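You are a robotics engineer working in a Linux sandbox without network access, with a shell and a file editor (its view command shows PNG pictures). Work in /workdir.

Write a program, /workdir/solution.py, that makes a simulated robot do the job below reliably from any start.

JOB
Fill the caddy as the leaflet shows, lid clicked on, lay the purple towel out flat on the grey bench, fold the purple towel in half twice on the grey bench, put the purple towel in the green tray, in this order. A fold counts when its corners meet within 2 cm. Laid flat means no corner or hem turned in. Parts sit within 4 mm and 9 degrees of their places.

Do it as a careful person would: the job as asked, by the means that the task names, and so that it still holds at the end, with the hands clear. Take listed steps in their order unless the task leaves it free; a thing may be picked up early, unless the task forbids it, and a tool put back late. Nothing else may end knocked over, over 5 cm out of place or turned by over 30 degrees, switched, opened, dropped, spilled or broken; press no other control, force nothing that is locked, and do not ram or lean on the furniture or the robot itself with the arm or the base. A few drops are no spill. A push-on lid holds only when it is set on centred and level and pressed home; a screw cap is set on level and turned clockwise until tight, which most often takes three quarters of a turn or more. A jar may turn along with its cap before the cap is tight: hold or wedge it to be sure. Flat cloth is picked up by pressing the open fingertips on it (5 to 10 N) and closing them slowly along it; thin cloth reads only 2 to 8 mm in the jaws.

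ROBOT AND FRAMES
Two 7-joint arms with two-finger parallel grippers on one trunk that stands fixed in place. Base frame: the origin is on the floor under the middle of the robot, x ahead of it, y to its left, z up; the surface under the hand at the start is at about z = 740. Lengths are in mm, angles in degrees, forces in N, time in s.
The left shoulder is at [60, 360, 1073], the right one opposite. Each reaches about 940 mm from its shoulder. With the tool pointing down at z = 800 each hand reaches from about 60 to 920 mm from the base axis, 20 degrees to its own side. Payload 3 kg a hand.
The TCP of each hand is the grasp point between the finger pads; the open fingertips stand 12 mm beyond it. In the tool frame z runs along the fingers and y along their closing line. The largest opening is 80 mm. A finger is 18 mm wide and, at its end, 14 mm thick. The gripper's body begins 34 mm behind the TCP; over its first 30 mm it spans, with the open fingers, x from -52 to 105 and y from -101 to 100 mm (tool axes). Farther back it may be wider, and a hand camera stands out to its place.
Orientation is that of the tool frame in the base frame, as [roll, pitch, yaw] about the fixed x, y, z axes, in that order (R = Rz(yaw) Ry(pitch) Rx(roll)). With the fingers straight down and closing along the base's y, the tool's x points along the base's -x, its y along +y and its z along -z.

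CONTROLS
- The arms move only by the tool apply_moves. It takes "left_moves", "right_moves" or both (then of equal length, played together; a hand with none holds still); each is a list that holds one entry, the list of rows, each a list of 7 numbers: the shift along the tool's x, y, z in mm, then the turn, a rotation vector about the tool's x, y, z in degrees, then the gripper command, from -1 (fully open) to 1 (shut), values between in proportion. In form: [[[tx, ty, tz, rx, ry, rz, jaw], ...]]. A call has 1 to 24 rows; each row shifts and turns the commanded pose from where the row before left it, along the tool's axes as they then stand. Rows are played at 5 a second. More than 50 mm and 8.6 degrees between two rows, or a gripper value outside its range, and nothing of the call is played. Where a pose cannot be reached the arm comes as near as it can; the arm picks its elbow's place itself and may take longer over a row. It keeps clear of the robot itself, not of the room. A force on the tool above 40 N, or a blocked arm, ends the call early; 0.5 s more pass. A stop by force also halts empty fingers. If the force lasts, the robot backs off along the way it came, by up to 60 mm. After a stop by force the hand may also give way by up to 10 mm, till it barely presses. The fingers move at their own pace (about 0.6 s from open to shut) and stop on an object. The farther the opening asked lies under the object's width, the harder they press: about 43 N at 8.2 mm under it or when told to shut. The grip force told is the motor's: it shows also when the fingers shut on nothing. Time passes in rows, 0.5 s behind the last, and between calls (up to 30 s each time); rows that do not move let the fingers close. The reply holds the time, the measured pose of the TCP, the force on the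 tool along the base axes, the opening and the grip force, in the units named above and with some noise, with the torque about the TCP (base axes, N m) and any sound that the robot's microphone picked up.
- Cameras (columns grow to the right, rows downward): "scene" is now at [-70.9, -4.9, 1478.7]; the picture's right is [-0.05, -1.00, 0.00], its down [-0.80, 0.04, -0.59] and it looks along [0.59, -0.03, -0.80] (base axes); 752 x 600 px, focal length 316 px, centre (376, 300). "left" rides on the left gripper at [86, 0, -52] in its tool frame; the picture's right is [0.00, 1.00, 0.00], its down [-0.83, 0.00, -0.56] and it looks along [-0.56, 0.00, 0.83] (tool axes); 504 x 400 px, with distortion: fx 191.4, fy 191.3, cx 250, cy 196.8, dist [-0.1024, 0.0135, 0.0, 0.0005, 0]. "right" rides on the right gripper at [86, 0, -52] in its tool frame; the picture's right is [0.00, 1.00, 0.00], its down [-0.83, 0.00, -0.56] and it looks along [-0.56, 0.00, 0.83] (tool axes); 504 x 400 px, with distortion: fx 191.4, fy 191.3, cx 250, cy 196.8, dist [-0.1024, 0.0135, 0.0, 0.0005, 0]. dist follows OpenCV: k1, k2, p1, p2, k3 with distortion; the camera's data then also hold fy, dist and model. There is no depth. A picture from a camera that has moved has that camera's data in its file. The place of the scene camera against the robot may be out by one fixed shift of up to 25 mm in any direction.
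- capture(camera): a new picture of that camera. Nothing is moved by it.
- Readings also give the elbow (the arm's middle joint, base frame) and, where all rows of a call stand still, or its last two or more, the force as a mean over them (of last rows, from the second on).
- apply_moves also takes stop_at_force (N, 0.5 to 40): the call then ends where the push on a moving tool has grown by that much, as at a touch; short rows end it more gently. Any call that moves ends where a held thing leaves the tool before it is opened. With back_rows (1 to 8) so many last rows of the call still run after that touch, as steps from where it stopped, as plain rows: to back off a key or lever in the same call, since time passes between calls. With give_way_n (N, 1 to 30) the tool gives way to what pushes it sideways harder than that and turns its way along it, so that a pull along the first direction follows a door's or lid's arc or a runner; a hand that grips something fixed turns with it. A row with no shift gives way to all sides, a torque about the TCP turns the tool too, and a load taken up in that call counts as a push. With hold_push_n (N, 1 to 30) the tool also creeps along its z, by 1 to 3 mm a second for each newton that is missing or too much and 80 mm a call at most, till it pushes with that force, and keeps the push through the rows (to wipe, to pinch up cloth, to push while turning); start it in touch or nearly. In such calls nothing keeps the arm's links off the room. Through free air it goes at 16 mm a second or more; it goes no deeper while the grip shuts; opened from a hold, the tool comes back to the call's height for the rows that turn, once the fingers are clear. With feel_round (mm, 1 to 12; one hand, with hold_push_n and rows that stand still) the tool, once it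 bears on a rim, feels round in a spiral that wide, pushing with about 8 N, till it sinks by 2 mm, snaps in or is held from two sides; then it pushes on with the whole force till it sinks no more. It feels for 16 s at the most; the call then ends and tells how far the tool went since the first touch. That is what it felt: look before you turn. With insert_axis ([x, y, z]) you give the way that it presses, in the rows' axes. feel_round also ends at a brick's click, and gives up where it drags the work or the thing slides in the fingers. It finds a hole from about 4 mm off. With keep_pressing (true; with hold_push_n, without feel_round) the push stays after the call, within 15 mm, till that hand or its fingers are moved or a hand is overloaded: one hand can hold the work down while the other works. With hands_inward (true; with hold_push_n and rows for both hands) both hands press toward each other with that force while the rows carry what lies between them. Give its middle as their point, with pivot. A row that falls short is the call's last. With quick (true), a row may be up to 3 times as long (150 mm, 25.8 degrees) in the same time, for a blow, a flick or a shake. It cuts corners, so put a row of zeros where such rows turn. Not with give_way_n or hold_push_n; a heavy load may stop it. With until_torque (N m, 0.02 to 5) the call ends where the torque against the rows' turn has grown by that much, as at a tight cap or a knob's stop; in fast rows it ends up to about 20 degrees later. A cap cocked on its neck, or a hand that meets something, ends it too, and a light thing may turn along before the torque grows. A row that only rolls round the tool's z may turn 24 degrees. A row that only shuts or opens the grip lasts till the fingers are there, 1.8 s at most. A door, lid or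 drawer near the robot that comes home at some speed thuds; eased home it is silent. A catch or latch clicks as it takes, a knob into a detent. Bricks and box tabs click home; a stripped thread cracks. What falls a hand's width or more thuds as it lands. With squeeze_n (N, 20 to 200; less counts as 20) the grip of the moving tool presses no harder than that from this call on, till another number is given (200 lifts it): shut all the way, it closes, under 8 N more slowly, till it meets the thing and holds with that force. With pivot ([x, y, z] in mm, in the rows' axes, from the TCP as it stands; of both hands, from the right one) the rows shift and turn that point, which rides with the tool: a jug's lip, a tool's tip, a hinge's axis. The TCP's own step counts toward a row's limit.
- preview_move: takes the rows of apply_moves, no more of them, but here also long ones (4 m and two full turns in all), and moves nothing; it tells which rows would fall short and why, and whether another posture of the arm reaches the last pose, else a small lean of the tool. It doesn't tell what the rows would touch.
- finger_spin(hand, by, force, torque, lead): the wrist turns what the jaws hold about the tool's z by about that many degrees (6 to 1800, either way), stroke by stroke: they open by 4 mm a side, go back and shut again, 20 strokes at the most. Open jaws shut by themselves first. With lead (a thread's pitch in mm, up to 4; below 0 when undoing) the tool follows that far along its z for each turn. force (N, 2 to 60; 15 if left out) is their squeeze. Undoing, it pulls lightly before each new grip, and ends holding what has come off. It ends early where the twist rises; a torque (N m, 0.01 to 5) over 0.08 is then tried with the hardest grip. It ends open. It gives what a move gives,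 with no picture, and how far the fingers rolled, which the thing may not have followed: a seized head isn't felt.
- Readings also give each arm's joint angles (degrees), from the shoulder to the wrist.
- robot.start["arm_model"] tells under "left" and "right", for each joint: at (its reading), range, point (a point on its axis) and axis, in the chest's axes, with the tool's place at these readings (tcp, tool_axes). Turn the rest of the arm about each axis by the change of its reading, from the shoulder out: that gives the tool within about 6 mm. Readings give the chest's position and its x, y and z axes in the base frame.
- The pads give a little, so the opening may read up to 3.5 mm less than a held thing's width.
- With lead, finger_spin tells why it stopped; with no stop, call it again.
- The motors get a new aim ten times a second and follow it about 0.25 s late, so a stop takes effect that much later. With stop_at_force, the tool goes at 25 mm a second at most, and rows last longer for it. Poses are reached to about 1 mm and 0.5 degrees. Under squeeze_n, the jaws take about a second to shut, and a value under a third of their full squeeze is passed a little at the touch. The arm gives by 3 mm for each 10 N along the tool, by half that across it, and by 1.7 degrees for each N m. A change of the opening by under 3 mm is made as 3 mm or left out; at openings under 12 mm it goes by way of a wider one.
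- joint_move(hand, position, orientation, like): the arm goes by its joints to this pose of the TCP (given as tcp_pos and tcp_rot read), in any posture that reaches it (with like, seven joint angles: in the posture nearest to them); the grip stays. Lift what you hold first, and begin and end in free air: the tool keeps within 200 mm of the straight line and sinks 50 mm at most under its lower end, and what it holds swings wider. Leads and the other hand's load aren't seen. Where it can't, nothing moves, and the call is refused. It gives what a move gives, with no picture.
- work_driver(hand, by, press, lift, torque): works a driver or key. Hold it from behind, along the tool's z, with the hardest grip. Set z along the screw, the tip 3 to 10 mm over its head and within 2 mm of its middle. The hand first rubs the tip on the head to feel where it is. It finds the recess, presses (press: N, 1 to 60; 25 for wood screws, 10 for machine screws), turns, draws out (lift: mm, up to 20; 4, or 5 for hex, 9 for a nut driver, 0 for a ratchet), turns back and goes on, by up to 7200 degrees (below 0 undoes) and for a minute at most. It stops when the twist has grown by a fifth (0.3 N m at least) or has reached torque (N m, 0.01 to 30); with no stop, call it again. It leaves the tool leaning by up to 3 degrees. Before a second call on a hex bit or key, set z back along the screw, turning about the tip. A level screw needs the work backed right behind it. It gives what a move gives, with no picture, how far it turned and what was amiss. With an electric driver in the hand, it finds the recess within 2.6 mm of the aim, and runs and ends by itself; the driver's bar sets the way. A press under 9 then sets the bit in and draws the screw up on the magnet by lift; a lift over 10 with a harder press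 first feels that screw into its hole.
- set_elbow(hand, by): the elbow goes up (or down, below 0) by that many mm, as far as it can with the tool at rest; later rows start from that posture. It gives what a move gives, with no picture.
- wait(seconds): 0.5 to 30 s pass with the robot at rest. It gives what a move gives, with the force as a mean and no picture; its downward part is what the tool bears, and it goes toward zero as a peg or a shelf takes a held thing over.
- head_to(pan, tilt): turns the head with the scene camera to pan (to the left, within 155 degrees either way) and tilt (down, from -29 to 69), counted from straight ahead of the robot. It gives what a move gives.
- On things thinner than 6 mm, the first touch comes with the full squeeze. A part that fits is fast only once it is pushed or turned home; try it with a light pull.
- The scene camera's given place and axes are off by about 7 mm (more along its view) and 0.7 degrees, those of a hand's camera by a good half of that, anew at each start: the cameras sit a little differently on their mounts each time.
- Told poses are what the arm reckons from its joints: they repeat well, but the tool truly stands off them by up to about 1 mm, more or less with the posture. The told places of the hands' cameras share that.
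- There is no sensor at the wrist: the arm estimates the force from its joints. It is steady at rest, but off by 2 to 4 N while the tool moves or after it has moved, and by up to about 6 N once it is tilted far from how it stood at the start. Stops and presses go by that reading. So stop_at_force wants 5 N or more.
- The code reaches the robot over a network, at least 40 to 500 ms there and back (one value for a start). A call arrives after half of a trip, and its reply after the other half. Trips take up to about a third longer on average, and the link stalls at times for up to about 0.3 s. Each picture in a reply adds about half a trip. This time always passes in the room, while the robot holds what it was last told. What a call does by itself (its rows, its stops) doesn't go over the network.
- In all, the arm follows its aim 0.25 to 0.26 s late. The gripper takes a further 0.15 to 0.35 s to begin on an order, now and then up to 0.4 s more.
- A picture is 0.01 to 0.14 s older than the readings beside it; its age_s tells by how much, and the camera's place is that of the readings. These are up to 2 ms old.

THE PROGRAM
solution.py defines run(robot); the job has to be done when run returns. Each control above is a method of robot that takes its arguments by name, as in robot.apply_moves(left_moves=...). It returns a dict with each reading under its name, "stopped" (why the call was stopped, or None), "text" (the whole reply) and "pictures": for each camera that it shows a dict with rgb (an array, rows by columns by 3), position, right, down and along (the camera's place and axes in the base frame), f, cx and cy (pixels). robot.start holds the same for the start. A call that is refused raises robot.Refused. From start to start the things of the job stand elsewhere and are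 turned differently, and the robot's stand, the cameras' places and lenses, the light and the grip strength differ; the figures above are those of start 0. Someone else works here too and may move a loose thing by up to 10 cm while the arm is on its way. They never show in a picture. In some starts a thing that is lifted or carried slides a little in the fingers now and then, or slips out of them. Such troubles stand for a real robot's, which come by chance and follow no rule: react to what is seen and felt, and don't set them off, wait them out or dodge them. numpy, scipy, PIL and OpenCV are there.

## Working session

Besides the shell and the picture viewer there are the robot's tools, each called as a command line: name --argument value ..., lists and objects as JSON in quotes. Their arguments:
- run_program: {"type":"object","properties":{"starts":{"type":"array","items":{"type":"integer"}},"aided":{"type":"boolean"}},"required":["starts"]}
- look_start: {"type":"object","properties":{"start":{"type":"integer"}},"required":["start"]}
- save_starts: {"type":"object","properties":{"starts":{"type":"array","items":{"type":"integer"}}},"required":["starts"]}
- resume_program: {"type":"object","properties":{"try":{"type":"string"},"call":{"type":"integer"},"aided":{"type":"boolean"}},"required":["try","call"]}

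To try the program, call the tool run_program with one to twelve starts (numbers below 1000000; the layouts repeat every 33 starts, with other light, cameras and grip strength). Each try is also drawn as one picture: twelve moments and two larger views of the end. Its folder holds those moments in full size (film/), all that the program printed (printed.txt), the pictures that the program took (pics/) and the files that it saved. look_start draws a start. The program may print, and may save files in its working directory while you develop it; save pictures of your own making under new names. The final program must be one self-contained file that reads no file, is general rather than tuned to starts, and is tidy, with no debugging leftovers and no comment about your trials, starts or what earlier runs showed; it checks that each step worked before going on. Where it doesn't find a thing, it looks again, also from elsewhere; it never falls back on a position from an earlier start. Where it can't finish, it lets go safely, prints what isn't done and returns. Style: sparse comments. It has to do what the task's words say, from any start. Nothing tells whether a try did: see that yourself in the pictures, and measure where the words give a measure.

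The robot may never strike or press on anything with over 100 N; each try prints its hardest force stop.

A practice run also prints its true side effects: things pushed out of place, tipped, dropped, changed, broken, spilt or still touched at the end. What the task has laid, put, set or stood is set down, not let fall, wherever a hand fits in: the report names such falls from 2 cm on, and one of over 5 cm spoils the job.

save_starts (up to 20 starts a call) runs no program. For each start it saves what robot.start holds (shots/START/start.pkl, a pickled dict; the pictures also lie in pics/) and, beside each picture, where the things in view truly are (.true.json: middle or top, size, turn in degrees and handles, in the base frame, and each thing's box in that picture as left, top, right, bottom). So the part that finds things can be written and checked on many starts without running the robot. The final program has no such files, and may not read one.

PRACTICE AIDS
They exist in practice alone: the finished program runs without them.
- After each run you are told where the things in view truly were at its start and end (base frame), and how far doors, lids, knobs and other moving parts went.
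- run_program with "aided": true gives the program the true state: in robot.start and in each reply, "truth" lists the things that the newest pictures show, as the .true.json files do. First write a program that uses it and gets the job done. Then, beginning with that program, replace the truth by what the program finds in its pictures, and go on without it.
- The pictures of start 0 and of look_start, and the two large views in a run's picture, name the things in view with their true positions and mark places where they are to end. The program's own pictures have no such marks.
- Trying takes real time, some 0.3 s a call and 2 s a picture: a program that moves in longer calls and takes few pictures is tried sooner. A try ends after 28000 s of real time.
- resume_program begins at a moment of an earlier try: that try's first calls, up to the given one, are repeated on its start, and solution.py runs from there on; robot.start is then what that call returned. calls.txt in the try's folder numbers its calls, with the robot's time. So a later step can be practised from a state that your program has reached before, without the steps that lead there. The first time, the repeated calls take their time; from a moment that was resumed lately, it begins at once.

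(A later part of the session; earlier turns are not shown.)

```bash
cd /workdir; sed -n '/PLAN stick 40/,$p' runs/095_start518/out.txt | cut -c1-210 | grep -v "caddy True" | sed -n 1,75p
```

```text
>> PLAN stick 40 ('-18/44', '-44/-44', 5, array([-11.9,   0.1,  61.9]))
>> PLAN stick 31 ('161/0', '0/89', 5, array([-8.9,  0.1, 91.1]))
#145 stick pick_up apply  t=183.5  | r p[513.4, -216.7, 915.4] f[0, 0, 2] gap 16.1 gf 0 q[-6, 9, 22, 131, 1, 55, 16] e-341 real 314
#146 stick pick_up apply  t=185.5  | r p[389.4, -244.0, 782.8] f[0, 1, 3] gap 16.1 gf 0 q[-11, 26, 20, 137, 14, 59, 17] e-372 real 316
   measure 3 0.89 [-0.1 -0.  -0.1] tilt 89.6
   measure 1 0.87 [ 0.3 -0.1 -0. ] tilt 89.6
#148 stick pick_up apply {'stop_at_force': 8} t=187.2 STOP | r p[389.0, -244.4, 778.7] f[0, 0, 3] gap 16.1 gf 0 q[-10, 26, 19, 137, 14, 59, 18] e-371 real 319
   ! stopped in row 1 (right hand): the force on the tool changed by as much as was asked
#149 stick pick_up apply  t=188.0  | r p[390.1, -243.4, 782.1] f[0, -2, 2] gap 16.1 gf 0 q[-11, 26, 20, 137, 14, 59, 17] e-371 real 321
>> MISSED stick
#150 stick close_look apply  t=190.1  | r p[452.3, -266.1, 806.6] f[0, 0, 2] gap 16.1 gf 0 q[-6, 14, 17, 148, 4, 30, 26] e-352 real 323
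#152 stick close_look apply  t=191.8  | r p[512.6, -216.9, 839.6] f[1, 0, 1] gap 16.1 gf 0 q[-3, 19, 19, 132, -3, 46, 18] e-341 real 326
>> CLOSE stick True 0.92 err [0.7 1.5 0.9] tilt 89.7/90 true miss [-204.  -20.  -56.]
>> PLAN stick 40 ('-18/44', '-44/-44', 5, array([-12.4,   0.1,  61.9]))
#154 stick pick_up apply  t=193.4  | r p[512.6, -217.0, 839.5] f[2, -1, 1] gap 16.1 gf 0 q[-3, 19, 19, 132, -2, 45, 18] e-343 real 329
#155 stick pick_up apply  t=195.4  | r p[389.4, -243.0, 781.0] f[0, 0, 2] gap 16.1 gf 0 q[-9, 26, 18, 137, 15, 60, 17] e-368 real 331
   measure 3 0.91 [ 0.2 -0.2 -0.4] tilt 90.3
   measure 1 0.90 [ 0.3 -0.3 -0. ] tilt 89.7
#157 stick pick_up apply  t=199.3  | r p[382.3, -241.4, 781.1] f[1, -2, 2] gap 16.1 gf 0 q[-21, 15, 30, 160, 135, 35, -1] e-377 real 340
#158 stick pick_up apply  t=200.7  | r p[379.9, -240.7, 781.8] f[0, -1, 2] gap 16.1 gf 0 q[0, 12, 15, 164, 163, 40, -2] e-338 real 345
   ! right hand out of reach, approached as far as the arm can: row 4 (row 4: joint 5 at its end (1 is at the shoulder); short by 1.0 mm and 7.0 degrees)
#159 stick pick_up apply  t=201.7  | r p[380.5, -240.7, 782.2] f[0, 1, 2] gap 16.1 gf 0 q[15, 12, 2, 164, 164, 41, 2] e-320 real 347
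   ! right hand out of reach, approached as far as the arm can: row 1 (row 1: joint 5 at its end (1 is at the shoulder); short by 1.0 mm and 7.0 degrees)
#160 stick pick_up apply  t=202.5  | r p[380.6, -240.9, 782.2] f[0, 1, 2] gap 16.1 gf 0 q[15, 12, 2, 164, 164, 41, 2] e-320 real 348
   ! right hand out of reach, approached as far as the arm can: row 1 (row 1: joint 5 at its end (1 is at the shoulder); short by 1.0 mm and 8.0 degrees)
#161 stick pick_up apply {'stop_at_force': 8} t=203.3  | r p[380.6, -240.9, 782.2] f[0, 1, 2] gap 16.1 gf 0 q[15, 12, 2, 164, 164, 41, 2] e-320 real 350
   ! right hand out of reach, approached as far as the arm can: row 1 (row 1: joint 5 at its end (1 is at the shoulder); short by 3.0 mm and 7.0 degrees)
#162 stick pick_up apply  t=204.2  | r p[380.6, -240.9, 782.2] f[0, 1, 2] gap 16.1 gf 0 q[15, 12, 2, 164, 164, 41, 2] e-320 real 351
   ! right hand out of reach, approached as far as the arm can: row 1 (row 1: joint 5 at its end (1 is at the shoulder); short by 1.0 mm and 7.0 degrees)
>> MISSED stick
#163 stick close_look apply  t=206.8  | r p[380.1, -240.7, 882.3] f[-2, 1, 0] gap 16.1 gf 0 q[18, -13, 4, 167, 156, 21, 16] e-352 real 355
#164 stick close_look joint  t=208.9  | r p[434.4, -180.8, 905.4] f[1, 1, 2] gap 16.1 gf 0 q[19, -6, 2, 158, 104, 32, 10] e-342 real 358
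#165 stick close_look joint  t=210.9  | r p[430.0, -156.8, 898.3] f[-1, -2, 2] gap 16.1 gf 0 q[18, 0, 3, 149, 52, 43, 6] e-332 real 360
#166 stick close_look joint  t=213.0  | r p[442.3, -220.2, 882.6] f[0, 0, 0] gap 16.1 gf 0 q[18, 6, 2, 140, 0, 54, 0] e-321 real 363
#167 stick close_look apply  t=214.4 STOP | r p[442.1, -220.0, 802.1] f[-1, 1, 7] gap 16.1 gf 0 q[19, 17, 1, 140, 0, 43, 1] e-302 real 365
   ! stopped in row 3 (right hand): the force on the tool passed its limit at 40 N (the readings are from after the stop)
>> CLOSE stick False 0.00 err [ 37.  -77.7   0.5] tilt 90.3/90 true miss [-189.   39.  -56.]
#169 stick find apply  t=216.5  | r p[452.0, -293.4, 939.9] f[1, 0, 0] gap 16.1 gf 0 q[12, -3, -4, 141, 3, 62, 6] e-351 real 369
#171 stick find apply  t=218.0  | r p[510.7, -172.2, 938.7] f[0, 0, 1] gap 16.1 gf 0 q[18, 10, 2, 123, 7, 66, 16] e-313 real 371
   caddy False [0. 0. 0. 0. 0. 0.]
>> NOTE candidates stick [([346.0, -164.0, 752.0], 90)] ([346.0, -164.0, 751.0], 90)
#173 stick close_look apply  t=220.6  | r p[419.3, -164.1, 915.0] f[0, -1, 0] gap 16.1 gf 0 q[22, -3, 5, 146, 8, 48, 21] e-329 real 376
#175 stick close_look apply  t=222.0  | r p[476.1, -139.0, 914.8] f[1, 1, 0] gap 16.1 gf 0 q[21, 8, 5, 132, 7, 54, 21] e-309 real 378
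>> CLOSE stick True 0.91 err [0.4 0.1 0.8] tilt 90.0/90 true miss [-189.   39.  -56.]
>> PLAN stick 35 ('-38/45', '-14/-45', 5, array([-12.6,  -0.1,  96.8]))
#177 stick pick_up apply  t=223.6  | r p[475.8, -138.7, 914.8] f[0, 2, 2] gap 16.1 gf 0 q[21, 8, 5, 132, 7, 54, 21] e-309 real 381
#178 stick pick_up apply  t=226.1  | r p[378.6, -189.9, 781.6] f[0, 1, 3] gap 16.1 gf 0 q[12, 23, 3, 141, 42, 56, 17] e-315 real 384
   measure 3 0.91 [ 0.2 -0.2 -0. ] tilt 90.0
   measure 1 0.91 [ 0.6 -0.5 -0.1] tilt 90.0
#180 stick pick_up apply  t=227.3  | r p[379.3, -190.0, 781.7] f[1, 0, 2] gap 16.1 gf 0 q[12, 23, 3, 141, 42, 56, 17] e-315 real 387
#181 stick pick_up apply {'stop_at_force': 8} t=228.9 STOP | r p[379.0, -190.0, 764.6] f[1, 1, 3] gap 16.1 gf 0 q[12, 26, 3, 140, 43, 54, 16] e-314 real 389
   ! stopped in row 1 (right hand): the force on the tool changed by as much as was asked
#182 stick pick_up apply  t=230.4  | r p[379.0, -190.0, 764.6] f[0, 1, 4] gap 4.0 gf 34 q[12, 26, 3, 140, 43, 54, 16] e-314 real 391
#183 stick pick_up apply  t=231.6  | r p[378.3, -190.3, 809.5] f[0, 0, 2] gap 4.0 gf 34 q[12, 18, 3, 143, 40, 58, 20] e-321 real 393
>> INHAND stick 0.91/0.94 foot [ 0.  -0.2 -0. ] turn [ 0.6  0.  -0. ]
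>> NOTE withdraw stick carry
#185 stick carry apply  t=234.1  | r p[379.2, -190.5, 969.7] f[0, 0, 3] gap 4.0 gf 34 q[10, -6, 1, 143, 34, 78, 33] e-349 real 399
#186 stick carry joint  t=235.8  | r p[479.9, -269.9, 1052.8] f[0, 1, 0] gap 4.0 gf 34 q[10, -19, 3, 142, 1, 57, 12] e-361 real 401
#187 stick carry apply  t=239.8  | r p[573.9, -219.8, 891.9] f[0, 1, 1] gap 3.7 gf 34 q[-90, -43, 108, 149, -22, -21, 74] e-124 real 408
   caddy False [0. 0. 0. 0. 0. 0.]
#189 find_caddy joint  t=242.4  | r p[588.8, -227.6, 1088.7] f[0, 1, 0] gap 3.7 gf 34 q[-42, -23, 57, 143, -9, 17, 42] e-254 real 413
#190 find_caddy joint  t=244.7  | r p[504.5, -252.6, 961.4] f[2, 0, 1] gap 3.7 gf 34 q[2, -2, 10, 136, 3, 55, 11] e-341 real 417
#192 stick put_in apply  t=246.5 STOP | r p[507.1, -234.2, 899.6] f[1, 0, 1] gap 0.0 gf 26 q[7, 10, 6, 131, 11, 56, 24] e-334 real 421
   ! heard: thud
   ! stopped in row 3 (right hand): the held thing left the tool
>> NOTE slip stick carry [ 507.1 -234.2  899.6] 0.0
#194 stick let_go apply  t=248.4  | r p[507.1, -234.1, 899.6] f[2, 0, 2] gap 16.1 gf 0 q[7, 10, 6, 131, 11, 56, 24] e-335 real 425
#195 stick let_go apply  t=249.6  | r p[506.9, -233.8, 958.2] f[1, -1, 1] gap 16.1 gf 0 q[7, 4, 6, 129, 11, 64, 25] e-340 real 426
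#196 stick find apply  t=251.1  | r p[525.3, -188.6, 915.1] f[2, 1, 0] gap 16.1 gf 0 q[10, 14, 8, 122, 4, 63, 16] e-320 real 428
#198 stick find apply  t=252.5  | r p[595.0, -249.0, 915.5] f[1, 0, 1] gap 16.1 gf 0 q[6, 22, 5, 110, 2, 68, 10] e-333 real 430
>> NOTE candidates stick [([453.0, -256.0, 787.0], 73)] ([486.0, -240.0, 779.0], 90)
#200 stick close_look apply  t=254.8  | r p[527.1, -255.7, 914.9] f[1, 1, 0] gap 16.1 gf 0 q[6, 8, 6, 132, 2, 52, 10] e-338 real 435
#202 stick close_look apply  t=256.3  | r p[453.2, -230.4, 914.7] f[2, 0, 1] gap 16.1 gf 0 q[9, -1, 8, 143, 5, 52, 13] e-336 real 437
>> CLOSE stick False 0.25 err [-32.6 -15.8   8.1] tilt 72.5/90 true miss [-49. -37. -28.]
#204 stick find apply  t=257.9  | r p[397.7, -212.8, 939.5] f[2, -1, 1] gap 16.1 gf 0 q[11, -8, 10, 147, 9, 60, 14] e-339 real 440
```

```bash
cd /workdir; sed -n '/PLAN bottle 18/,$p' runs/095_start515/out.txt | cut -c1-210 | sed -n 1,36p
```

```text
>> PLAN bottle 18 ('9/0', '104/90', 15, array([ 0.,  0., 55.]))
#209 bottle pick_up apply  t=269.3  | r p[520.2, -178.0, 816.4] f[0, 0, -2] gap 26.0 gf 0 q[42, 25, -21, 127, 20, 46, 5] e-247 real 471
#210 bottle pick_up apply  t=271.2  | r p[369.4, -205.1, 799.6] f[0, 0, 0] gap 26.0 gf 0 q[47, 8, -16, 164, 19, 8, 3] e-285 real 473
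   measure 3 0.72 [-0.1 -0.1 -0.2] tilt 90.1
   measure 1 0.69 [-0.8 -0.4 -0.2] tilt 90.1
#212 bottle pick_up apply  t=272.4  | r p[370.0, -206.7, 799.2] f[-1, 1, 0] gap 26.0 gf 0 q[48, 8, -18, 164, 17, 8, 4] e-284 real 475
#213 bottle pick_up apply {'stop_at_force': 8} t=274.4  | r p[370.2, -205.9, 762.8] f[0, 1, 1] gap 26.0 gf 0 q[38, 17, -3, 161, 35, 2, -10] e-258 real 477
#214 bottle pick_up apply  t=275.3  | r p[370.0, -206.0, 761.5] f[0, -1, 0] gap 26.0 gf 0 q[39, 18, -5, 160, 34, 2, -9] e-254 real 478
#215 bottle pick_up apply  t=276.1  | r p[369.0, -206.4, 762.6] f[1, 0, -1] gap 26.0 gf 0 q[39, 17, -4, 161, 34, 2, -9] e-256 real 479
#216 bottle pick_up apply  t=276.9  | r p[369.8, -206.8, 762.2] f[-2, 1, -1] gap 26.0 gf 0 q[37, 17, -3, 161, 35, 2, -10] e-259 real 480
#217 bottle pick_up apply  t=278.4  | r p[369.9, -207.0, 762.2] f[-2, 1, -1] gap 13.9 gf 43 q[37, 17, -3, 161, 35, 2, -10] e-259 real 483
#218 bottle pick_up apply  t=279.4  | r p[369.6, -206.0, 784.9] f[0, 0, -3] gap 13.9 gf 43 q[46, 12, -12, 163, 29, 6, -4] e-269 real 484
#219 bottle carry apply  t=284.2  | r p[422.0, -200.8, 816.0] f[2, 0, -5] gap 13.9 gf 43 q[73, 45, -22, 123, -45, 88, -20] e-102 real 492
#220 bottle set_down apply {'stop_at_force': 6} t=285.9 STOP | r p[422.1, -200.1, 802.3] f[3, 0, -2] gap 13.9 gf 43 q[72, 48, -21, 122, -45, 88, -20] e-97 real 497
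   ! stopped in row 4 (right hand): the force on the tool changed by as much as was asked
#221 bottle let_go apply  t=287.8  | r p[422.1, -200.1, 802.3] f[3, 0, -3] gap 26.0 gf 0 q[72, 48, -21, 122, -45, 88, -20] e-97 real 501
#222 bottle let_go apply  t=288.8  | r p[422.1, -200.7, 842.2] f[3, 2, -5] gap 26.0 gf 0 q[73, 41, -22, 125, -46, 90, -21] e-114 real 503
#223 bottle close_look apply  t=291.5  | r p[403.6, -131.0, 850.1] f[0, -1, 0] gap 26.0 gf 0 q[53, 6, -17, 150, -19, 30, -52] e-287 real 506
>> CLOSE bottle True 0.64 err [-1.   0.7  0.4] tilt 0.0/0 yaw 0.5 true miss [-127.   38.  -16.]
#225 bottle find_label apply  t=293.9  | r p[431.6, -207.9, 852.3] f[0, 0, -1] gap 26.0 gf 0 q[37, 4, -16, 152, 17, 32, -145] e-317 real 510
#227 bottle find_label apply  t=295.0  | r p[431.5, -208.5, 885.8] f[0, 0, -2] gap 26.0 gf 0 q[36, -2, -16, 152, 12, 37, -140] e-336 real 512
#228 bottle find_label joint  t=297.5  | r p[427.8, -211.4, 884.5] f[0, 0, -1] gap 26.0 gf 0 q[33, -4, -12, 155, 0, 32, -68] e-340 real 515
#229 bottle find_label joint  t=300.0  | r p[422.2, -206.4, 884.8] f[0, 0, 0] gap 26.0 gf 0 q[28, -5, -5, 158, -11, 26, 3] e-341 real 517
#230 bottle find_label joint  t=302.5  | r p[411.7, -196.5, 886.1] f[1, -2, 0] gap 26.0 gf 0 q[21, -7, 4, 161, -22, 21, 74] e-339 real 520
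#231 bottle find_label apply  t=303.3  | r p[411.7, -196.5, 852.2] f[1, 0, 1] gap 26.0 gf 0 q[18, 0, 4, 160, -32, 15, 82] e-327 real 521
>> PLAN bottle 3 ('-29/0', '-47/0', 15, array([ 0.,  0., 58.]))
#233 bottle pick_up apply  t=304.5  | r p[412.0, -196.5, 852.3] f[1, 0, 1] gap 26.0 gf 0 q[18, 0, 4, 160, -32, 15, 82] e-327 real 523
#234 bottle pick_up apply  t=305.6  | r p[421.6, -202.4, 837.9] f[1, -1, 0] gap 26.0 gf 0 q[16, 4, 7, 157, -1, 19, 54] e-321 real 524
   measure 2 0.65 [ 0.  -0.2  0.3] tilt 0.1
   measure 1 0.67 [ 0.9 -0.8  0.1] tilt 0.0
#236 bottle pick_up apply {'stop_at_force': 8} t=307.9  | r p[421.6, -202.1, 806.3] f[0, 0, 0] gap 26.0 gf 0 q[17, 11, 5, 156, -5, 13, 57] e-312 real 527
#237 bottle pick_up apply  t=309.4  | r p[421.6, -202.2, 806.3] f[0, 0, 0] gap 14.3 gf 42 q[17, 11, 5, 156, -5, 13, 57] e-312 real 530
#238 bottle pick_up apply  t=310.4  | r p[422.1, -202.1, 828.4] f[0, 0, 0] gap 14.3 gf 44 q[17, 6, 6, 157, -3, 17, 55] e-318 real 532
#239 bottle carry apply  t=312.4  | r p[550.1, -239.3, 840.2] f[0, -1, -1] gap 14.3 gf 43 q[13, 17, 1, 136, -1, 27, 62] e-321 real 536
   caddy True [-0.2 -0.   0.   0.  -0.1 -0. ]
>> INHAND bottle 0.51/0.55 foot [-0. -0. -0.] turn [ 0. -0.  0.]
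```

```bash
cd /workdir; ls; wc -l src/*.py; diff -r bak/src_1320 src | head -300
```

```text
__pycache__
bak
dev
mk.sh
pics
r.sh
res.sh
runs
shots
solution.py
src
start0
sum.py
tab.py
truth.pkl
  228 src/10_core.py
  116 src/20_rig.py
  202 src/30_view.py
  217 src/40_room.py
   57 src/45_search.py
   75 src/50_parts.py
  512 src/60_filling.py
  358 src/70_towel.py
   28 src/80_job.py
 1793 total
diff -r bak/src_1320/50_parts.py src/50_parts.py
69c69
<         self.cost = 0.15 * abs(pitch) + 0.1 * abs(shift) + 0.2 * higher + 18 * (width > 60)
---
>         self.cost = 0.15 * abs(pitch) + 0.1 * abs(shift) + 0.2 * abs(higher) + 18 * (width > 60)
diff -r bak/src_1320/60_filling.py src/60_filling.py
72c72
<         if score > 0.6 and view.camera().R[2, 2] < -0.7:
---
>         if score > 0.6 and view.camera().R[2, 2] < -0.58:
160,161c160
<         if not part.pin:
<             found.append(part.search(views, room, part.upright(), STANDING))
---
>         found.append(part.search(views, room, part.upright(), STANDING))
184a184
>                 self.track_caddy(before)
243,244c243,245
<         pitches = (45, 60, 75, 90, -45) if lying else (0, 12, 22, 32, 42, 52, -15, -30)
<         for pitch, (yaw, shift, width), higher in itertools.product(pitches, part.grasps, (0, 10, 20) if part.pin and not lying else (0,)):
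---
>         pitches = (45, 60, 75, 90, -38, -45, -55, -70, -90) if lying else (0, 12, 22, 32, 42, 52, -15, -30)
>         heights = (0,) if not part.pin else (0, 10, -25, -50) if lying else (0, 10, 20)
>         for pitch, (yaw, shift, width), higher in itertools.product(pitches, part.grasps, heights):
250c251
<                 fingers = pick(gripper_points(grasp.opening))
---
>                 fingers = pick(gripper_points(grasp.opening)[:-len(GRIPPER_BODY)])
271,272c272,274
<     def free_places(self, part, shunned=()):
<         if part.pin:
---
>     def free_places(self, part, shunned=(), lying=False):
>         """Poses in which a part can be put aside: standing, or lying with its head towards the robot."""
>         if part.pin and not lying:
279c281,286
<         return [Pose(vec(places[space.argmax()], board.top), yawed(angle)) for angle in ANY_WAY]
---
>         best = places[space.argmax()]
>         if lying:
>             R = yawed(180 - heading(part.pose.R[:, 2])) @ part.pose.R
>             return [Pose(vec(best - (R @ part.middle)[:2], board.top - (part.points @ R.T)[:, 2].min()), R)]
>         spare = places[np.where(np.linalg.norm(places - best, axis=1) > 70, space, -np.inf).argmax()]
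>         return [Pose(vec(place, board.top), yawed(angle)) for place in (best, spare) for angle in ANY_WAY]
474a482,483
>             if part.pose.tilt > 45 and min(direct[0], aside[0]) > EASY + detour:
>                 aside = min(aside, self.plan(part, self.free_places(part, lying=True)), key=lambda plan: plan[0])
```

```bash
cd /workdir; cat src/60_filling.py
```

```text
FOUND, EASY = 0.38, 60
AS_HELD, SLID = (0.03,) * 6, (3, 0.3, 4, 0.3, 4, 2)
BY_EDGES, BY_SHAFT = (0.7, 0.3, 0.05, 0.3, 0.7, 0.3), (0.05, 0.4, 0.05, 0.5, 0.05, 0.05)
PLAY = {"jar": 1.6, "stick": 1.8, "brush": 1.9, "pen": 2.2}


class Filling:
    """Puts the parts into the caddy with the right hand."""

    def __init__(self, rig, room):
        self.hand, self.room = rig.right, room
        self.caddy, self.holder = make_caddy(), Thing("holder", [Piece(cuboid(15, 54, 0, 22), "white")])
        self.parts = {part.name: part for part in make_parts()}
        self.inside, self.views, self.closest, self.lost_at, self.cleared = {}, [], [], {}, set()
        self.label_known = self.clicked = False

    def look(self, point, turns=()):
        """A picture from this point or, failing that, from farther off the wall, by one of the given turns of the tool or an easier one."""
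        bearing = heading(point[:2] - self.hand.chain.shoulder[:2])
        turns = [*turns, *(down(bearing + yaw, pitch) for yaw in (0, 45, -45, 90) for pitch in (20, 35, 5))]
        self.views.append(self.room.look_from(self.hand, [eye_at(point + vec(0, off, off / 3), R) for off in (0, 40, 80) for R in turns]))
        return self.views[-1]

    # -------- the work place

    def survey(self):
        room = self.room
        room.things["unseen"] = [Prism(cuboid(300, 800, 870) + [550, 0, 0])]
        room.floors["board"] = Prism(cuboid(300, 300, BENCH + 8) + [500, -350, 0])
        self.find_caddy([vec(380, y, 1060) for y in (-310, -200, -400, -50)])
        board = self.caddy.pose * Pose([-105, 0, 0])
        room.wall = board.p[1] - 290
        room.floors["board"] = Prism(board(cuboid(165, 120, 0)))
        behind = Pose(vec(self.caddy.pose.p[:2], 0))
        room.things["behind"] = [Prism(behind(cuboid(150, 600, 810) + [235, 300, 0]))]
        room.things["behind"] += [Prism(behind(cuboid(100, 400, top) + [x + 100, 380, 0])) for x, top in ((110, 880), (135, 950), (160, 1010))]
        self.look(board([-100, 20, 270]), [down(0, 15)])
        self.place_parts(board, self.views[-2:])
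        room.forget("unseen")
        self.calibrate()
        self.place_parts(self.caddy.pose * Pose([-105, 0, 0]), self.views[-6:-4])

    def find_caddy(self, stations):
        for station in stations:
            view = self.look(station, [down(0, 10)])
            self.room.floors.pop("caddy", None)
            pose, score = self.caddy.search([view], self.room, [yawed(angle) for angle in range(-90, 90, 6)], (9, 9, 0.3, 0.2, 0.2, 6))
            if score > 0.5:
                return self.set_caddy(pose)
        raise Trouble("the caddy is not to be seen")

    def refind_caddy(self):
        self.find_caddy([self.flat_caddy()([-130, y, 280]) for y in (0, 100)])
        self.track_caddy(self.room.look_from(self.hand, [self.flat_caddy() * Pose([0, 0, 150], down(0, 20))]))

    def set_caddy(self, pose):
        self.caddy.pose = pose
        self.room.floors["caddy"] = Prism(pose(self.caddy.points))
        self.room.seen["caddy"] = [(self.caddy.pieces[0], pose)]
        for name, local in self.inside.items():
            self.room.note(self.parts[name], pose * local)

    def flat_caddy(self):
        return Pose(vec(self.caddy.pose.p[:2], self.room.floors["board"].top), yawed(heading(self.caddy.pose.R[:, 0])))

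    def track_caddy(self, view, screens=()):
        """Tells whether the caddy is about where it was, and corrects its pose unless the view is a grazing one."""
        screens = [*self.room.screens("caddy"), *screens]
        pose, score = fit(self.caddy.pieces, self.flat_caddy(), [view], (3, 3, 0.5, 0.2, 0.2, 2), screens, reaches=(5, 2.5, 1.2, 1))
        if score > 0.6 and view.camera().R[2, 2] < -0.58:
            self.set_caddy(pose)
        return score > 0.6

    def calibrate(self):
        """Works out how the camera sits on the hand from four views of the caddy."""
        for _ in range(2):
            stations = [Pose([x, y, 142], down(yaw, pitch)) for x, y, yaw, pitch in ((0, -20, -70, 0), (32, 0, 0, 0), (0, 20, 80, 0), (0, 0, 0, 20))]
            views = [self.room.look_from(self.hand, [self.flat_caddy() * pose, self.flat_caddy() * stations[3]]) for pose in stations]
            self.views += views
            for pieces, reaches in ((self.caddy.pieces[:1], (9, 6, 4)), (self.caddy.pieces, (2.5, 1.5, 1))):
                self.caddy.pose, score = fit(pieces, self.flat_caddy(), views, (9, 9, 0.2, 0.1, 0.1, 3), self.room.screens("caddy"), None, reaches, True)
            if score > 0.8:
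                return self.set_caddy(self.caddy.pose)
            self.hand.mount = np.zeros(6)
            self.find_caddy([self.caddy.pose([-150, y, 300]) for y in (0, 100)])
        raise Trouble("the caddy cannot be measured")

    def place_parts(self, board, views):
        """A first idea of where the holder and all the parts stand."""
        room, pins = self.room, [part for part in self.parts.values() if part.pin]
        room.note(self.holder, board * Pose([-136, -60, 0]))
        for _ in range(2):
            for part in pins:
                room.note(part, self.holder.pose * Pose([0, part.socket, 2]))
            room.note(self.holder, fit(self.holder.pieces, self.holder.pose, views, (2, 2, 0.1, 0.1, 0.1, 0.5), room.screens("holder"), reaches=(3, 1.5))[0])
        self.review(views, 1.0)

    def review(self, views, doubt=0.35):
        """Seeks out the loose parts that these views do not show where they were."""
        room = self.room
        for part in (self.parts[name] for name in ("block", "brush", "bottle", "lid", "jar") if name not in self.inside):
            old = fit(part.pieces, part.pose, views, STANDING, room.screens(part.name))[1] if part.name in room.seen else 0
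            if old < doubt:
                pose, score = part.search(views, room, part.upright(), STANDING)
                if score > (0.3 if doubt == 1 else max(0.45, old + 0.25)):
                    self.label_known &= part.name != "bottle"
                    room.note(part, pose)

    def overlook(self):
        view = self.look(self.flat_caddy()([-190, 10, 260]), [down(0, 20)])
        if not self.track_caddy(view):
            self.refind_caddy()
        self.review([view])

    # -------- finding a part

    def measure(self, part, views):
        """The pose that suits these views, near where the part is thought to be, and how well it does."""
        screens, pose = self.room.screens(part.name), part.pose
        if part.pin and pose.tilt < 30:
            return fit(part.pieces, pose, views, IN_SOCKET, screens, Pose(pose([0, 0, 22])), (9, 5, 2.5, 1.2, 1))
        anchor = Pose(pose(part.middle))
        seeds = [pose * Pose([0, 0, 0], yawed(angle)) for angle in ((0, -20, 20) if part.period == 90 and pose.tilt < 30 else (0,))]
        if pose.tilt > 60 and part.pin:
            seeds.append(pose * Pose([0, 0, part.height], turn([180, 0, 0])))
        firm = max((fit(part.pieces, seed, views, STANDING, screens, anchor) for seed in seeds), key=lambda one: one[1])
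        loose = fit(part.pieces, firm[0], views, LOOSE, screens, anchor, (9, 6, 3, 1.5, 1))
        return loose if loose[1] > firm[1] + (0.14 if len(views) == 1 else 0.06) else firm

    def close_look(self, part):
        """Measures a part from above, and from the side too where that is needed."""
        pose, views = part.pose, []
        in_caddy, top = self.room.floors["caddy"].aside(pose.p[None])[0] < 0, pose(part.points)[:, 2].max()
        if part.pin and pose.tilt < 30:
            stations = [(vec(pose.p[:2] + [-65 if in_caddy else 65, y], pose.p[2] + 195), down(0, 10 if in_caddy else 36)) for y in (35, -35)]
        else:
            middle = pose(part.middle)[:2]
            stations = [(vec(middle, top + 105), down(self.hand.yaw, 12)), (vec(middle + [-70 if middle[0] > 400 else 60, 25], top + 100), down(0, 15))]
        for point, R in stations:
            views.append(self.look(point, [R]))
            if in_caddy:
                self.track_caddy(views[-1])
            pose, score = self.measure(part, views)
            if score < 0.15 or score > 0.5 and not in_caddy and pose.tilt < (8 if part.pin else 1):
                break
        if score > FOUND:
            self.closest = views
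            self.room.note(part, pose)
        return score > FOUND

    def candidates(self, part, views):
        """Poses in which a part may have come to rest, the likeliest first."""
        room, found = self.room, []
        seats = [self.caddy.pose * Pose(part.seat)] * (part.name != "lid" or "jar" in self.inside)
        for seat in seats + ([self.holder.pose * Pose([0, part.socket, 2])] if part.pin else []):
            part.pose = seat
            found.append(self.measure(part, views))
        found.append(part.search(views, room, part.upright(), STANDING))
        found = [(pose, score + 0.08) for pose, score in found]
        if part.name not in ("block", "lid"):
            found.append(part.search(views, room, part.toppled(), LOOSE))
        return [pose for pose, score in sorted(found, key=lambda one: -one[1]) if score > 0.33]

    def find(self, part):
        """Looks closely at a part, and all round for it if it is not where it was."""
        room = self.room
        if part.name in room.seen and self.close_look(part):
            return
        self.inside.pop(part.name, None)
        room.forget(part.name)
        self.label_known &= part.name != "bottle"
        stations = [self.flat_caddy()([x, y, 270]) for x, y in ((-170, -40), (-110, 80), (-10, 0), (-200, 120), (-110, 270), (-130, -110))]
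        if part.name in self.lost_at:
            place = self.lost_at.pop(part.name)
            stations = [vec(place + step, BENCH + 230) for step in ([-45, 45], [25, -15])] + stations
        room.things["unseen"] = [Prism(cuboid(300, 800, BENCH + 36 + part.height) + [550, 0, 0])]
        try:
            before = self.look(stations[0], [down(0, 20)])
            for station in stations[1:]:
                views = [before, self.look(station, [down(0, 20)])]
                before = views[1]
                self.track_caddy(before)
                for pose in self.candidates(part, views):
                    room.note(part, pose)
                    if self.close_look(part):
                        return
                    room.forget(part.name)
        finally:
            room.forget("unseen")
        raise Trouble(f"the {part.name} is not to be seen")

    def find_label(self, bottle):
        """Turns the bottle's frame so that the face with the label is the one at -x."""
        label, glass = (np.c_[np.full(21, -12.5), lattice((-7.5, 7.5), heights, step=2.5)] for heights in ((22.5, 27.5), (12, 17)))
        screens, plain = self.room.screens(), set()
        views = [view for view in self.views[-12:] if norm(view.camera().p - bottle.pose.p) < 220]
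        for corner in (45, 225, 135, 315, 0, 180, None):
            for view in views:
                pose, score = fit(bottle.pieces, bottle.pose, [view], (1, 1, 0.1, 0.1, 0.1, 1), self.room.screens("bottle"), reaches=(2,))
                for angle in range(0, 360, 90):
                    points = (pose * Pose([0, 0, 0], yawed(angle)))(np.vstack([label, glass]))
                    pixels = view.pixels(points)
                    upper, lower = np.median(view.sample(view.sat, pixels.reshape(2, -1, 2)), axis=1)
                    if score > 0.33 and lower > 0.5 and area(pixels[hull_order(pixels[:21])]) > 25 and view.shows(points, screens).all():
                        plain |= {angle} if upper > 0.85 * lower else set(range(0, 360, 90)) - {angle} if upper < 0.6 * lower else set()
            if len(plain) == 3:
                self.room.note(bottle, bottle.pose * Pose([0, 0, 0], yawed(540 - sum(plain))))
                self.label_known = True
                return
            if corner is not None:
                plain = plain if len(plain) < 4 else set()
                away = heading(bottle.pose.R[:, 0]) + corner
                views = [self.look(bottle.pose([0, 0, 140]) + vec(105 * toward(away), 0), [down(away + 180, pitch) for pitch in (-10, 10)])]
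        raise Trouble("the bottle's label is not to be seen")

    def targets(self, part):
        """The poses in which a part is rightly in the caddy, in the caddy's frame."""
        seat = part.seat if part.name != "lid" else self.inside["jar"].p + [0, 0, 29]
        return [Pose(seat, yawed(angle)) for angle in part.turns]

    def in_place(self, part, within):
        local = self.caddy.pose.inv() * part.pose
        miss = local(part.middle) - self.targets(part)[0](part.middle)
        askew = abs(wrap(heading(local.R[:, 0]), 360 / len(part.turns))) if part.period else 0
        proven = {"lid": self.clicked, "bottle": self.label_known}.get(part.name, True)
        return proven and norm(miss[:2]) < within and abs(miss[2]) < 3 and max(local.tilt, askew) < 7

    # -------- moving a part

    def strain(self, pose, grasp, but):
        clear = self.room.clearance(pose(gripper_points(grasp.opening)), but)
        facing = wrap(heading(np.cross(pose.R[:, 1], UP)) - 45) + 45
        return np.inf if clear < 1.5 else 15 - min(clear, 15) + 30 * (clear < 3) + 0.02 * abs(facing)

    def awkwardness(self, pose):
        twist = self.room.posture_for(self.hand, [pose.shifted(60 * UP), pose])[1]
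        return 0 if twist < TAME else 4 + twist / 9

    def grasps(self, part):
        lying = part.pose.tilt > 45
        pitches = (45, 60, 75, 90, -38, -45, -55, -70, -90) if lying else (0, 12, 22, 32, 42, 52, -15, -30)
        heights = (0,) if not part.pin else (0, 10, -25, -50) if lying else (0, 10, 20)
        for pitch, (yaw, shift, width), higher in itertools.product(pitches, part.grasps, heights):
            grasp = Grasp(part, yaw, shift, width, pitch, higher)
            if lying:
                pick = part.pose * grasp.tool
                if abs(pick.R[2, 1]) > 0.12 or pick.R[2, 2] > -0.6:
                    continue
                fingers = pick(gripper_points(grasp.opening)[:-len(GRIPPER_BODY)])
                grasp.tool = part.pose.inv() * pick.shifted(UP * max(0, (self.room.level(fingers) + 1.2 - fingers[:, 2]).max()))
            yield grasp

    def plan(self, part, goals):
        """The easiest grasp with which the part can be picked up and brought to one of the goals: its cost, itself, and that goal."""
        but, best, tries = [part.name, "jar" if part.name == "lid" else ""], (np.inf, None, None), 0
        picks = [(grasp.cost + self.strain(part.pose * grasp.tool, grasp, [part.name]), grasp) for grasp in self.grasps(part)]
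        for cost, grasp in sorted(picks, key=lambda one: one[0]):
            if cost >= best[0] - 2 or tries > 12:
                break
            pick = part.pose * grasp.tool
            cost += self.awkwardness(pick)
            if cost < best[0]:
                tries += best[1] is not None
                costs = [cost + self.strain(goal * grasp.tool, grasp, but) + 0.02 * norm(pick.offset_to(goal * grasp.tool)[3:]) for goal in goals]
                for i in np.argsort(costs)[:4]:
                    if costs[i] < best[0]:
                        best = min(best, (costs[i] + self.awkwardness(goals[i] * grasp.tool), grasp, goals[i]), key=lambda plan: plan[0])
        return best

    def free_places(self, part, shunned=(), lying=False):
        """Poses in which a part can be put aside: standing, or lying with its head towards the robot."""
        if part.pin and not lying:
            return [self.holder.pose * Pose([0, part.socket, 2], yawed(angle)) for angle in part.turns]
        board = self.room.floors["board"]
        places = lattice(*zip(board.hull.min(0), board.hull.max(0)), step=12)
        prisms = self.room.obstacles([part.name]) + [self.room.floors["caddy"]]
        spaces = [prism.aside(places) for prism in prisms] + [np.linalg.norm(places - other.pose.p[:2], axis=1) - 170 for other in shunned]
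        space = np.min(spaces + [-1.6 * board.aside(places)], axis=0)
        best = places[space.argmax()]
        if lying:
            R = yawed(180 - heading(part.pose.R[:, 2])) @ part.pose.R
            return [Pose(vec(best - (R @ part.middle)[:2], board.top - (part.points @ R.T)[:, 2].min()), R)]
        spare = places[np.where(np.linalg.norm(places - best, axis=1) > 70, space, -np.inf).argmax()]
        return [Pose(vec(place, board.top), yawed(angle)) for place in (best, spare) for angle in ANY_WAY]

    def still_there(self, part, view):
        pose, score = self.measure(part, [*self.closest, view])
        there = score > 0.3 and self.measure(part, [view])[1] > 0.2 and norm(pose(part.middle) - part.pose(part.middle)) < 4
        if there and (part.pin or part.pose.tilt > 1):
            self.room.note(part, pose)
        return there

    def pick_up(self, part, grasp):
        """Returns the part's pose in the tool's frame, or None if it was not caught."""
        hand, room = self.hand, self.room
        pick = part.pose * grasp.tool
        rise = (part.pose(part.points)[:, 2].max() + 12 - pick(gripper_points(0))[:, 2].min()) * UP
        hand.jaws(grasp.opening)
        room.travel(hand, pick.shifted(rise), [pick], 12, [part.name])
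        if not self.still_there(part, hand.look()):
            return None
        pick = part.pose * grasp.tool
        hand.settle(pick.shifted(rise))
        if hand.move(pick, stop_at_force=8)["stopped"] and hand.pose.p[2] > pick.p[2] + 3:
            hand.move(pick.shifted(rise))
            return None
        hand.settle(pick)
        held = grasp.tool.inv().shifted(hand.pose.inv()(pick.p) * [1, 0, 1])
        hand.jaws(grasp.shut, grasp.shut)
        if not grasp.holds(hand):
            self.let_go(part, grasp)
            return None
        self.inside.pop(part.name, None)
        room.forget(part.name)
        hand.load = held(part.points)
        hand.move(pick.shifted((45 if part.pin else 22) * UP), mm=16)
        return held

    def in_hand(self, part, grasp, held, view, spread, slides):
        """The part's pose in the fingers, which squash it a little. One view tells little along its rays, so a slide has to show clearly."""
        tool, squash = view.tool, [1, min(1.0, (self.hand.gap + 1) / grasp.width), 1]
        pieces = [Piece(held.inv()(held(piece.points) * squash), piece.colour) for piece in part.pieces]
        firm, slid = (fit(pieces, tool * held, [view], one, self.room.screens(), tool, (7, 4, 2.5, 1.2, 1)) for one in (spread, SLID))
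        if not slides or slid[1] < max(0.3, firm[1] + 0.14):
            return tool.inv() * firm[0] if firm[1] > 0.3 else held
        mark = Pose(np.zeros(3) if part.pin else part.middle)
        slide = (held * mark).offset_to(tool.inv() * slid[0] * mark) * [1, 1, 1, 1, 0.3, 1]
        ray = unit(held(mark.p) - tool.inv()(view.camera().p))
        return (held * mark).nudged(slide - vec(0.75 * (slide[:3] @ ray) * ray, 0, 0, 0)) * mark.inv()

    def let_go(self, part, grasp):
        hand = self.hand
        hand.load = np.empty((0, 3))
        hand.move((hand.pose.shifted(0.3 * UP), hand.opening), *[(hand.pose.shifted(0.3 * UP), grasp.opening)] * 3)
        hand.move(hand.aim.shifted((part.height - part.grip + 20) * UP), mm=20)

    def carry(self, part, grasp, put, height):
        """Brings the held part that high over where it is to go, and tells whether it got there."""
        for _ in range(3):
            if not grasp.holds(self.hand):
                raise Slip
            try:
                reply = self.room.travel(self.hand, put.shifted(height * UP), [put], 12, ["jar"] * (part.name == "lid"), 30)
            except Trouble:
                break
            if reply and not reply["stopped"] and grasp.holds(self.hand):
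                return True
        return False

    def lower_in(self, put, depth, slack, tries, play):
        """Lowers the held part into a hole. Where it meets the rim, it tries next where the hole most likely is."""
        hand, sideways = self.hand, unit(put.R[:2, 1])
        axes, steps = np.array([across(sideways), sideways]), lattice((-10, 10), (-6, 6), step=0.4)
        odds = (1 + ((steps / [2.5, 0.75 * play]) ** 2).sum(1)) ** -2
        for _ in range(tries):
            step = steps[odds.argmax()]
            trial = put.shifted(vec(step @ axes, 0))
            hand.move(trial.shifted((depth + 4) * UP))
            hand.settle(trial.shifted((depth + 4) * UP), 0.5)
            hand.move(*[trial.shifted(height * UP) for height in vec(depth + np.arange(2.5, -4, -1.2), -1)], mm=3, stop_at_force=6)
            miss = hand.pose.p - put.p
            if miss[2] < slack:
                return True
            odds *= 1 - 0.97 * np.exp(-np.linalg.norm((steps - axes @ miss[:2]) / [0.92 * play, 1.08 * play], axis=1) ** 3)
            odds[np.linalg.norm(steps - step, axis=1) < 0.5] *= 0.3
            hand.move(hand.aim.at_height(put.p[2] + depth + 4), mm=8)
        return False

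    def set_down(self, part, grasp, held, goals):
        """Puts the held part at the first of these places that takes it."""
        for goal in goals:
            put, socket = goal * held.inv(), part.pin and goal.tilt < 30
            if self.carry(part, grasp, put, 28 if socket else 12) and (not socket or self.lower_in(put, 20, 8, 20, 1.2)):
                if not socket:
                    self.hand.move(put.shifted(-4 * UP), mm=4, stop_at_force=6)
                self.room.note(part, goal)
                return self.let_go(part, grasp)

    def put_in(self, part, grasp, held, target):
        """Returns whether the part has gone in and is let go."""
        hand, room, lid = self.hand, self.room, part.name == "lid"
        depth = 9 if lid else part.depth
        if part.pin:
            held = self.in_hand(part, grasp, held, hand.look(), BY_EDGES if part.period else BY_SHAFT, False)
        for attempt, tries in enumerate((7, 12, 18)):
            if not self.carry(part, grasp, self.caddy.pose * target * held.inv(), depth + (20 if part.pin else 6)):
                return False
            view = hand.look()
            if not self.track_caddy(view, [(piece, view.tool * held) for piece in part.pieces if piece.solid]):
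                self.refind_caddy()
                continue
            # The foot of a tall part shows badly, so a slide of it is believed only once the hole has been missed.
            seen = self.in_hand(part, grasp, held, view, AS_HELD, part.height < 70 or attempt == 1)
            held = seen if part.height < 70 else held
            slack = 2 if part.name == "block" and not attempt else 0.4 * depth
            if self.lower_in(self.caddy.pose * target * seen.inv(), depth, slack, 1 if lid else tries, PLAY.get(part.name, 1.2)) or lid:
                break
        else:
            return False
        if lid:
            self.press_lid()
        if not grasp.holds(hand):
            raise Slip
        if part.name == "stick":
            self.lean(hand.pose * seen)
        self.inside[part.name] = target
        room.note(part, self.caddy.pose * target)
        self.let_go(part, grasp)
        return True

    def press_lid(self):
        hand = self.hand
        way = (hand.aim.R.T @ -UP).tolist()
        self.clicked = "snap" in hand.move(*[hand.aim] * 12, hold_push_n=28, insert_axis=way)["text"]
        if not self.clicked:
            hand.move(hand.pose.shifted(UP))
            self.clicked = "snap" in hand.move(*[hand.aim] * 4, hold_push_n=28, feel_round=4, insert_axis=way)["text"]

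    def lean(self, stick):
        """Rests the stick lightly against the side of its wide hole, so that it cannot fall over to the far side."""
        hand = self.hand
        sideways = hand.pose.R[:, 1]
        rim = Pose(stick([0, 0, 24]))
        leant = rim * Pose(2.3 * sideways, turn(1.3 * np.cross(UP, sideways))) * rim.inv() * hand.pose
        hand.move(hand.pose.shifted(2.5 * UP), leant.shifted(2.5 * UP), leant, leant)

    def transfer(self, part, grasp, goal, for_good):
        """Moves a part into the caddy or aside. Returns whether it was bound for the caddy but had to be put back."""
        origin = part.pose
        try:
            held = self.pick_up(part, grasp)
            if held is not None and not (for_good and self.put_in(part, grasp, held, self.caddy.pose.inv() * goal)):
                places = sorted(self.free_places(part), key=lambda place: self.strain(place * held.inv(), grasp, [part.name]))
                self.set_down(part, grasp, held, [origin if for_good else goal, *places[:3], origin])
                return for_good
        except Slip:
            self.lost_at[part.name] = self.hand.pose.p[:2]
        finally:
            if len(self.hand.load):
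                if grasp.holds(self.hand):
                    self.hand.move(self.hand.aim.at_height(BENCH + 10), mm=5, stop_at_force=6)
                self.let_go(part, grasp)
        return False

    def make_room(self, part):
        """Takes the nearest loose thing away from a part that is hemmed in. A pin can only go into the caddy."""
        distances = {other: norm(other.pose.p - part.pose.p) for other in self.parts.values()
                     if other is not part and other.name in self.room.seen and other.name not in self.inside and other not in self.cleared}
        other = min(distances, key=distances.get, default=None)
        if other is None or distances[other] > 170:
            return False
        self.cleared.add(other)
        if other.pin:
            self.install(other)
        else:
            self.find(other)
            cost, grasp, goal = self.plan(other, self.free_places(other, [part]))
            if cost < EASY:
                self.transfer(other, grasp, goal, False)
        return True

    def install(self, part):
        """Takes the part to its pocket if that can be done in one go, else first to a place where it is easier to grasp."""
        if part.name == "lid" and "jar" not in self.inside:
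            raise Trouble("the jar is not in the caddy")
        self.overlook()
        detour = 12
        for tries_left in range(8, -1, -1):
            self.find(part)
            if part.name == "bottle" and part.pose.tilt < 30 and not self.label_known:
                self.find_label(part)
            if self.in_place(part, 4.1 - 0.1 * tries_left):
                self.inside[part.name] = self.caddy.pose.inv() * part.pose
                return
            direct = aside = np.inf, None, None
            if part.name != "bottle" or self.label_known:
                direct = self.plan(part, [self.caddy.pose * target for target in self.targets(part)])
            if direct[0] > min(40, 28 + detour):
                aside = self.plan(part, self.free_places(part))
            if part.pose.tilt > 45 and min(direct[0], aside[0]) > EASY + detour:
                aside = min(aside, self.plan(part, self.free_places(part, lying=True)), key=lambda plan: plan[0])
            for_good = direct[0] <= aside[0] + detour
            cost, grasp, goal = direct if for_good else aside
            if tries_left and not (cost > EASY and self.make_room(part)):
                if grasp is None:
                    raise Trouble(f"there is no room to grasp the {part.name}")
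                detour += 80 * (not for_good) - 30 * self.transfer(part, grasp, goal, for_good)
        raise Trouble(f"the {part.name} does not sit in its place")

    def disturbed(self):
        """The parts that no longer show where they were put."""
        views = [self.look(self.caddy.pose([x, y, 215]), [down(0, 15)]) for x, y in ((-75, -35), (-75, 35))]
        self.track_caddy(views[-1])
        placed = [self.parts[name] for name in self.inside if name != "jar" or "lid" not in self.inside]
        return [part for part in placed if fit(part.pieces, part.pose, views, IN_SOCKET, self.room.screens(part.name), reaches=(2, 1))[1] < 0.3]

    def run(self):
        self.survey()
        waiting, troubles = list(self.parts.values()), {}
        for _ in range(3):
            for part in waiting[:]:
                try:
                    self.install(part)
                    waiting.remove(part)
                except Trouble as trouble:
                    troubles[part.name] = str(trouble)
            waiting += [part for part in self.disturbed() if part not in waiting]
            if not waiting:
                return
        raise Trouble(", ".join(troubles.get(part.name, f"the {part.name} may be out of place") for part in waiting))
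```

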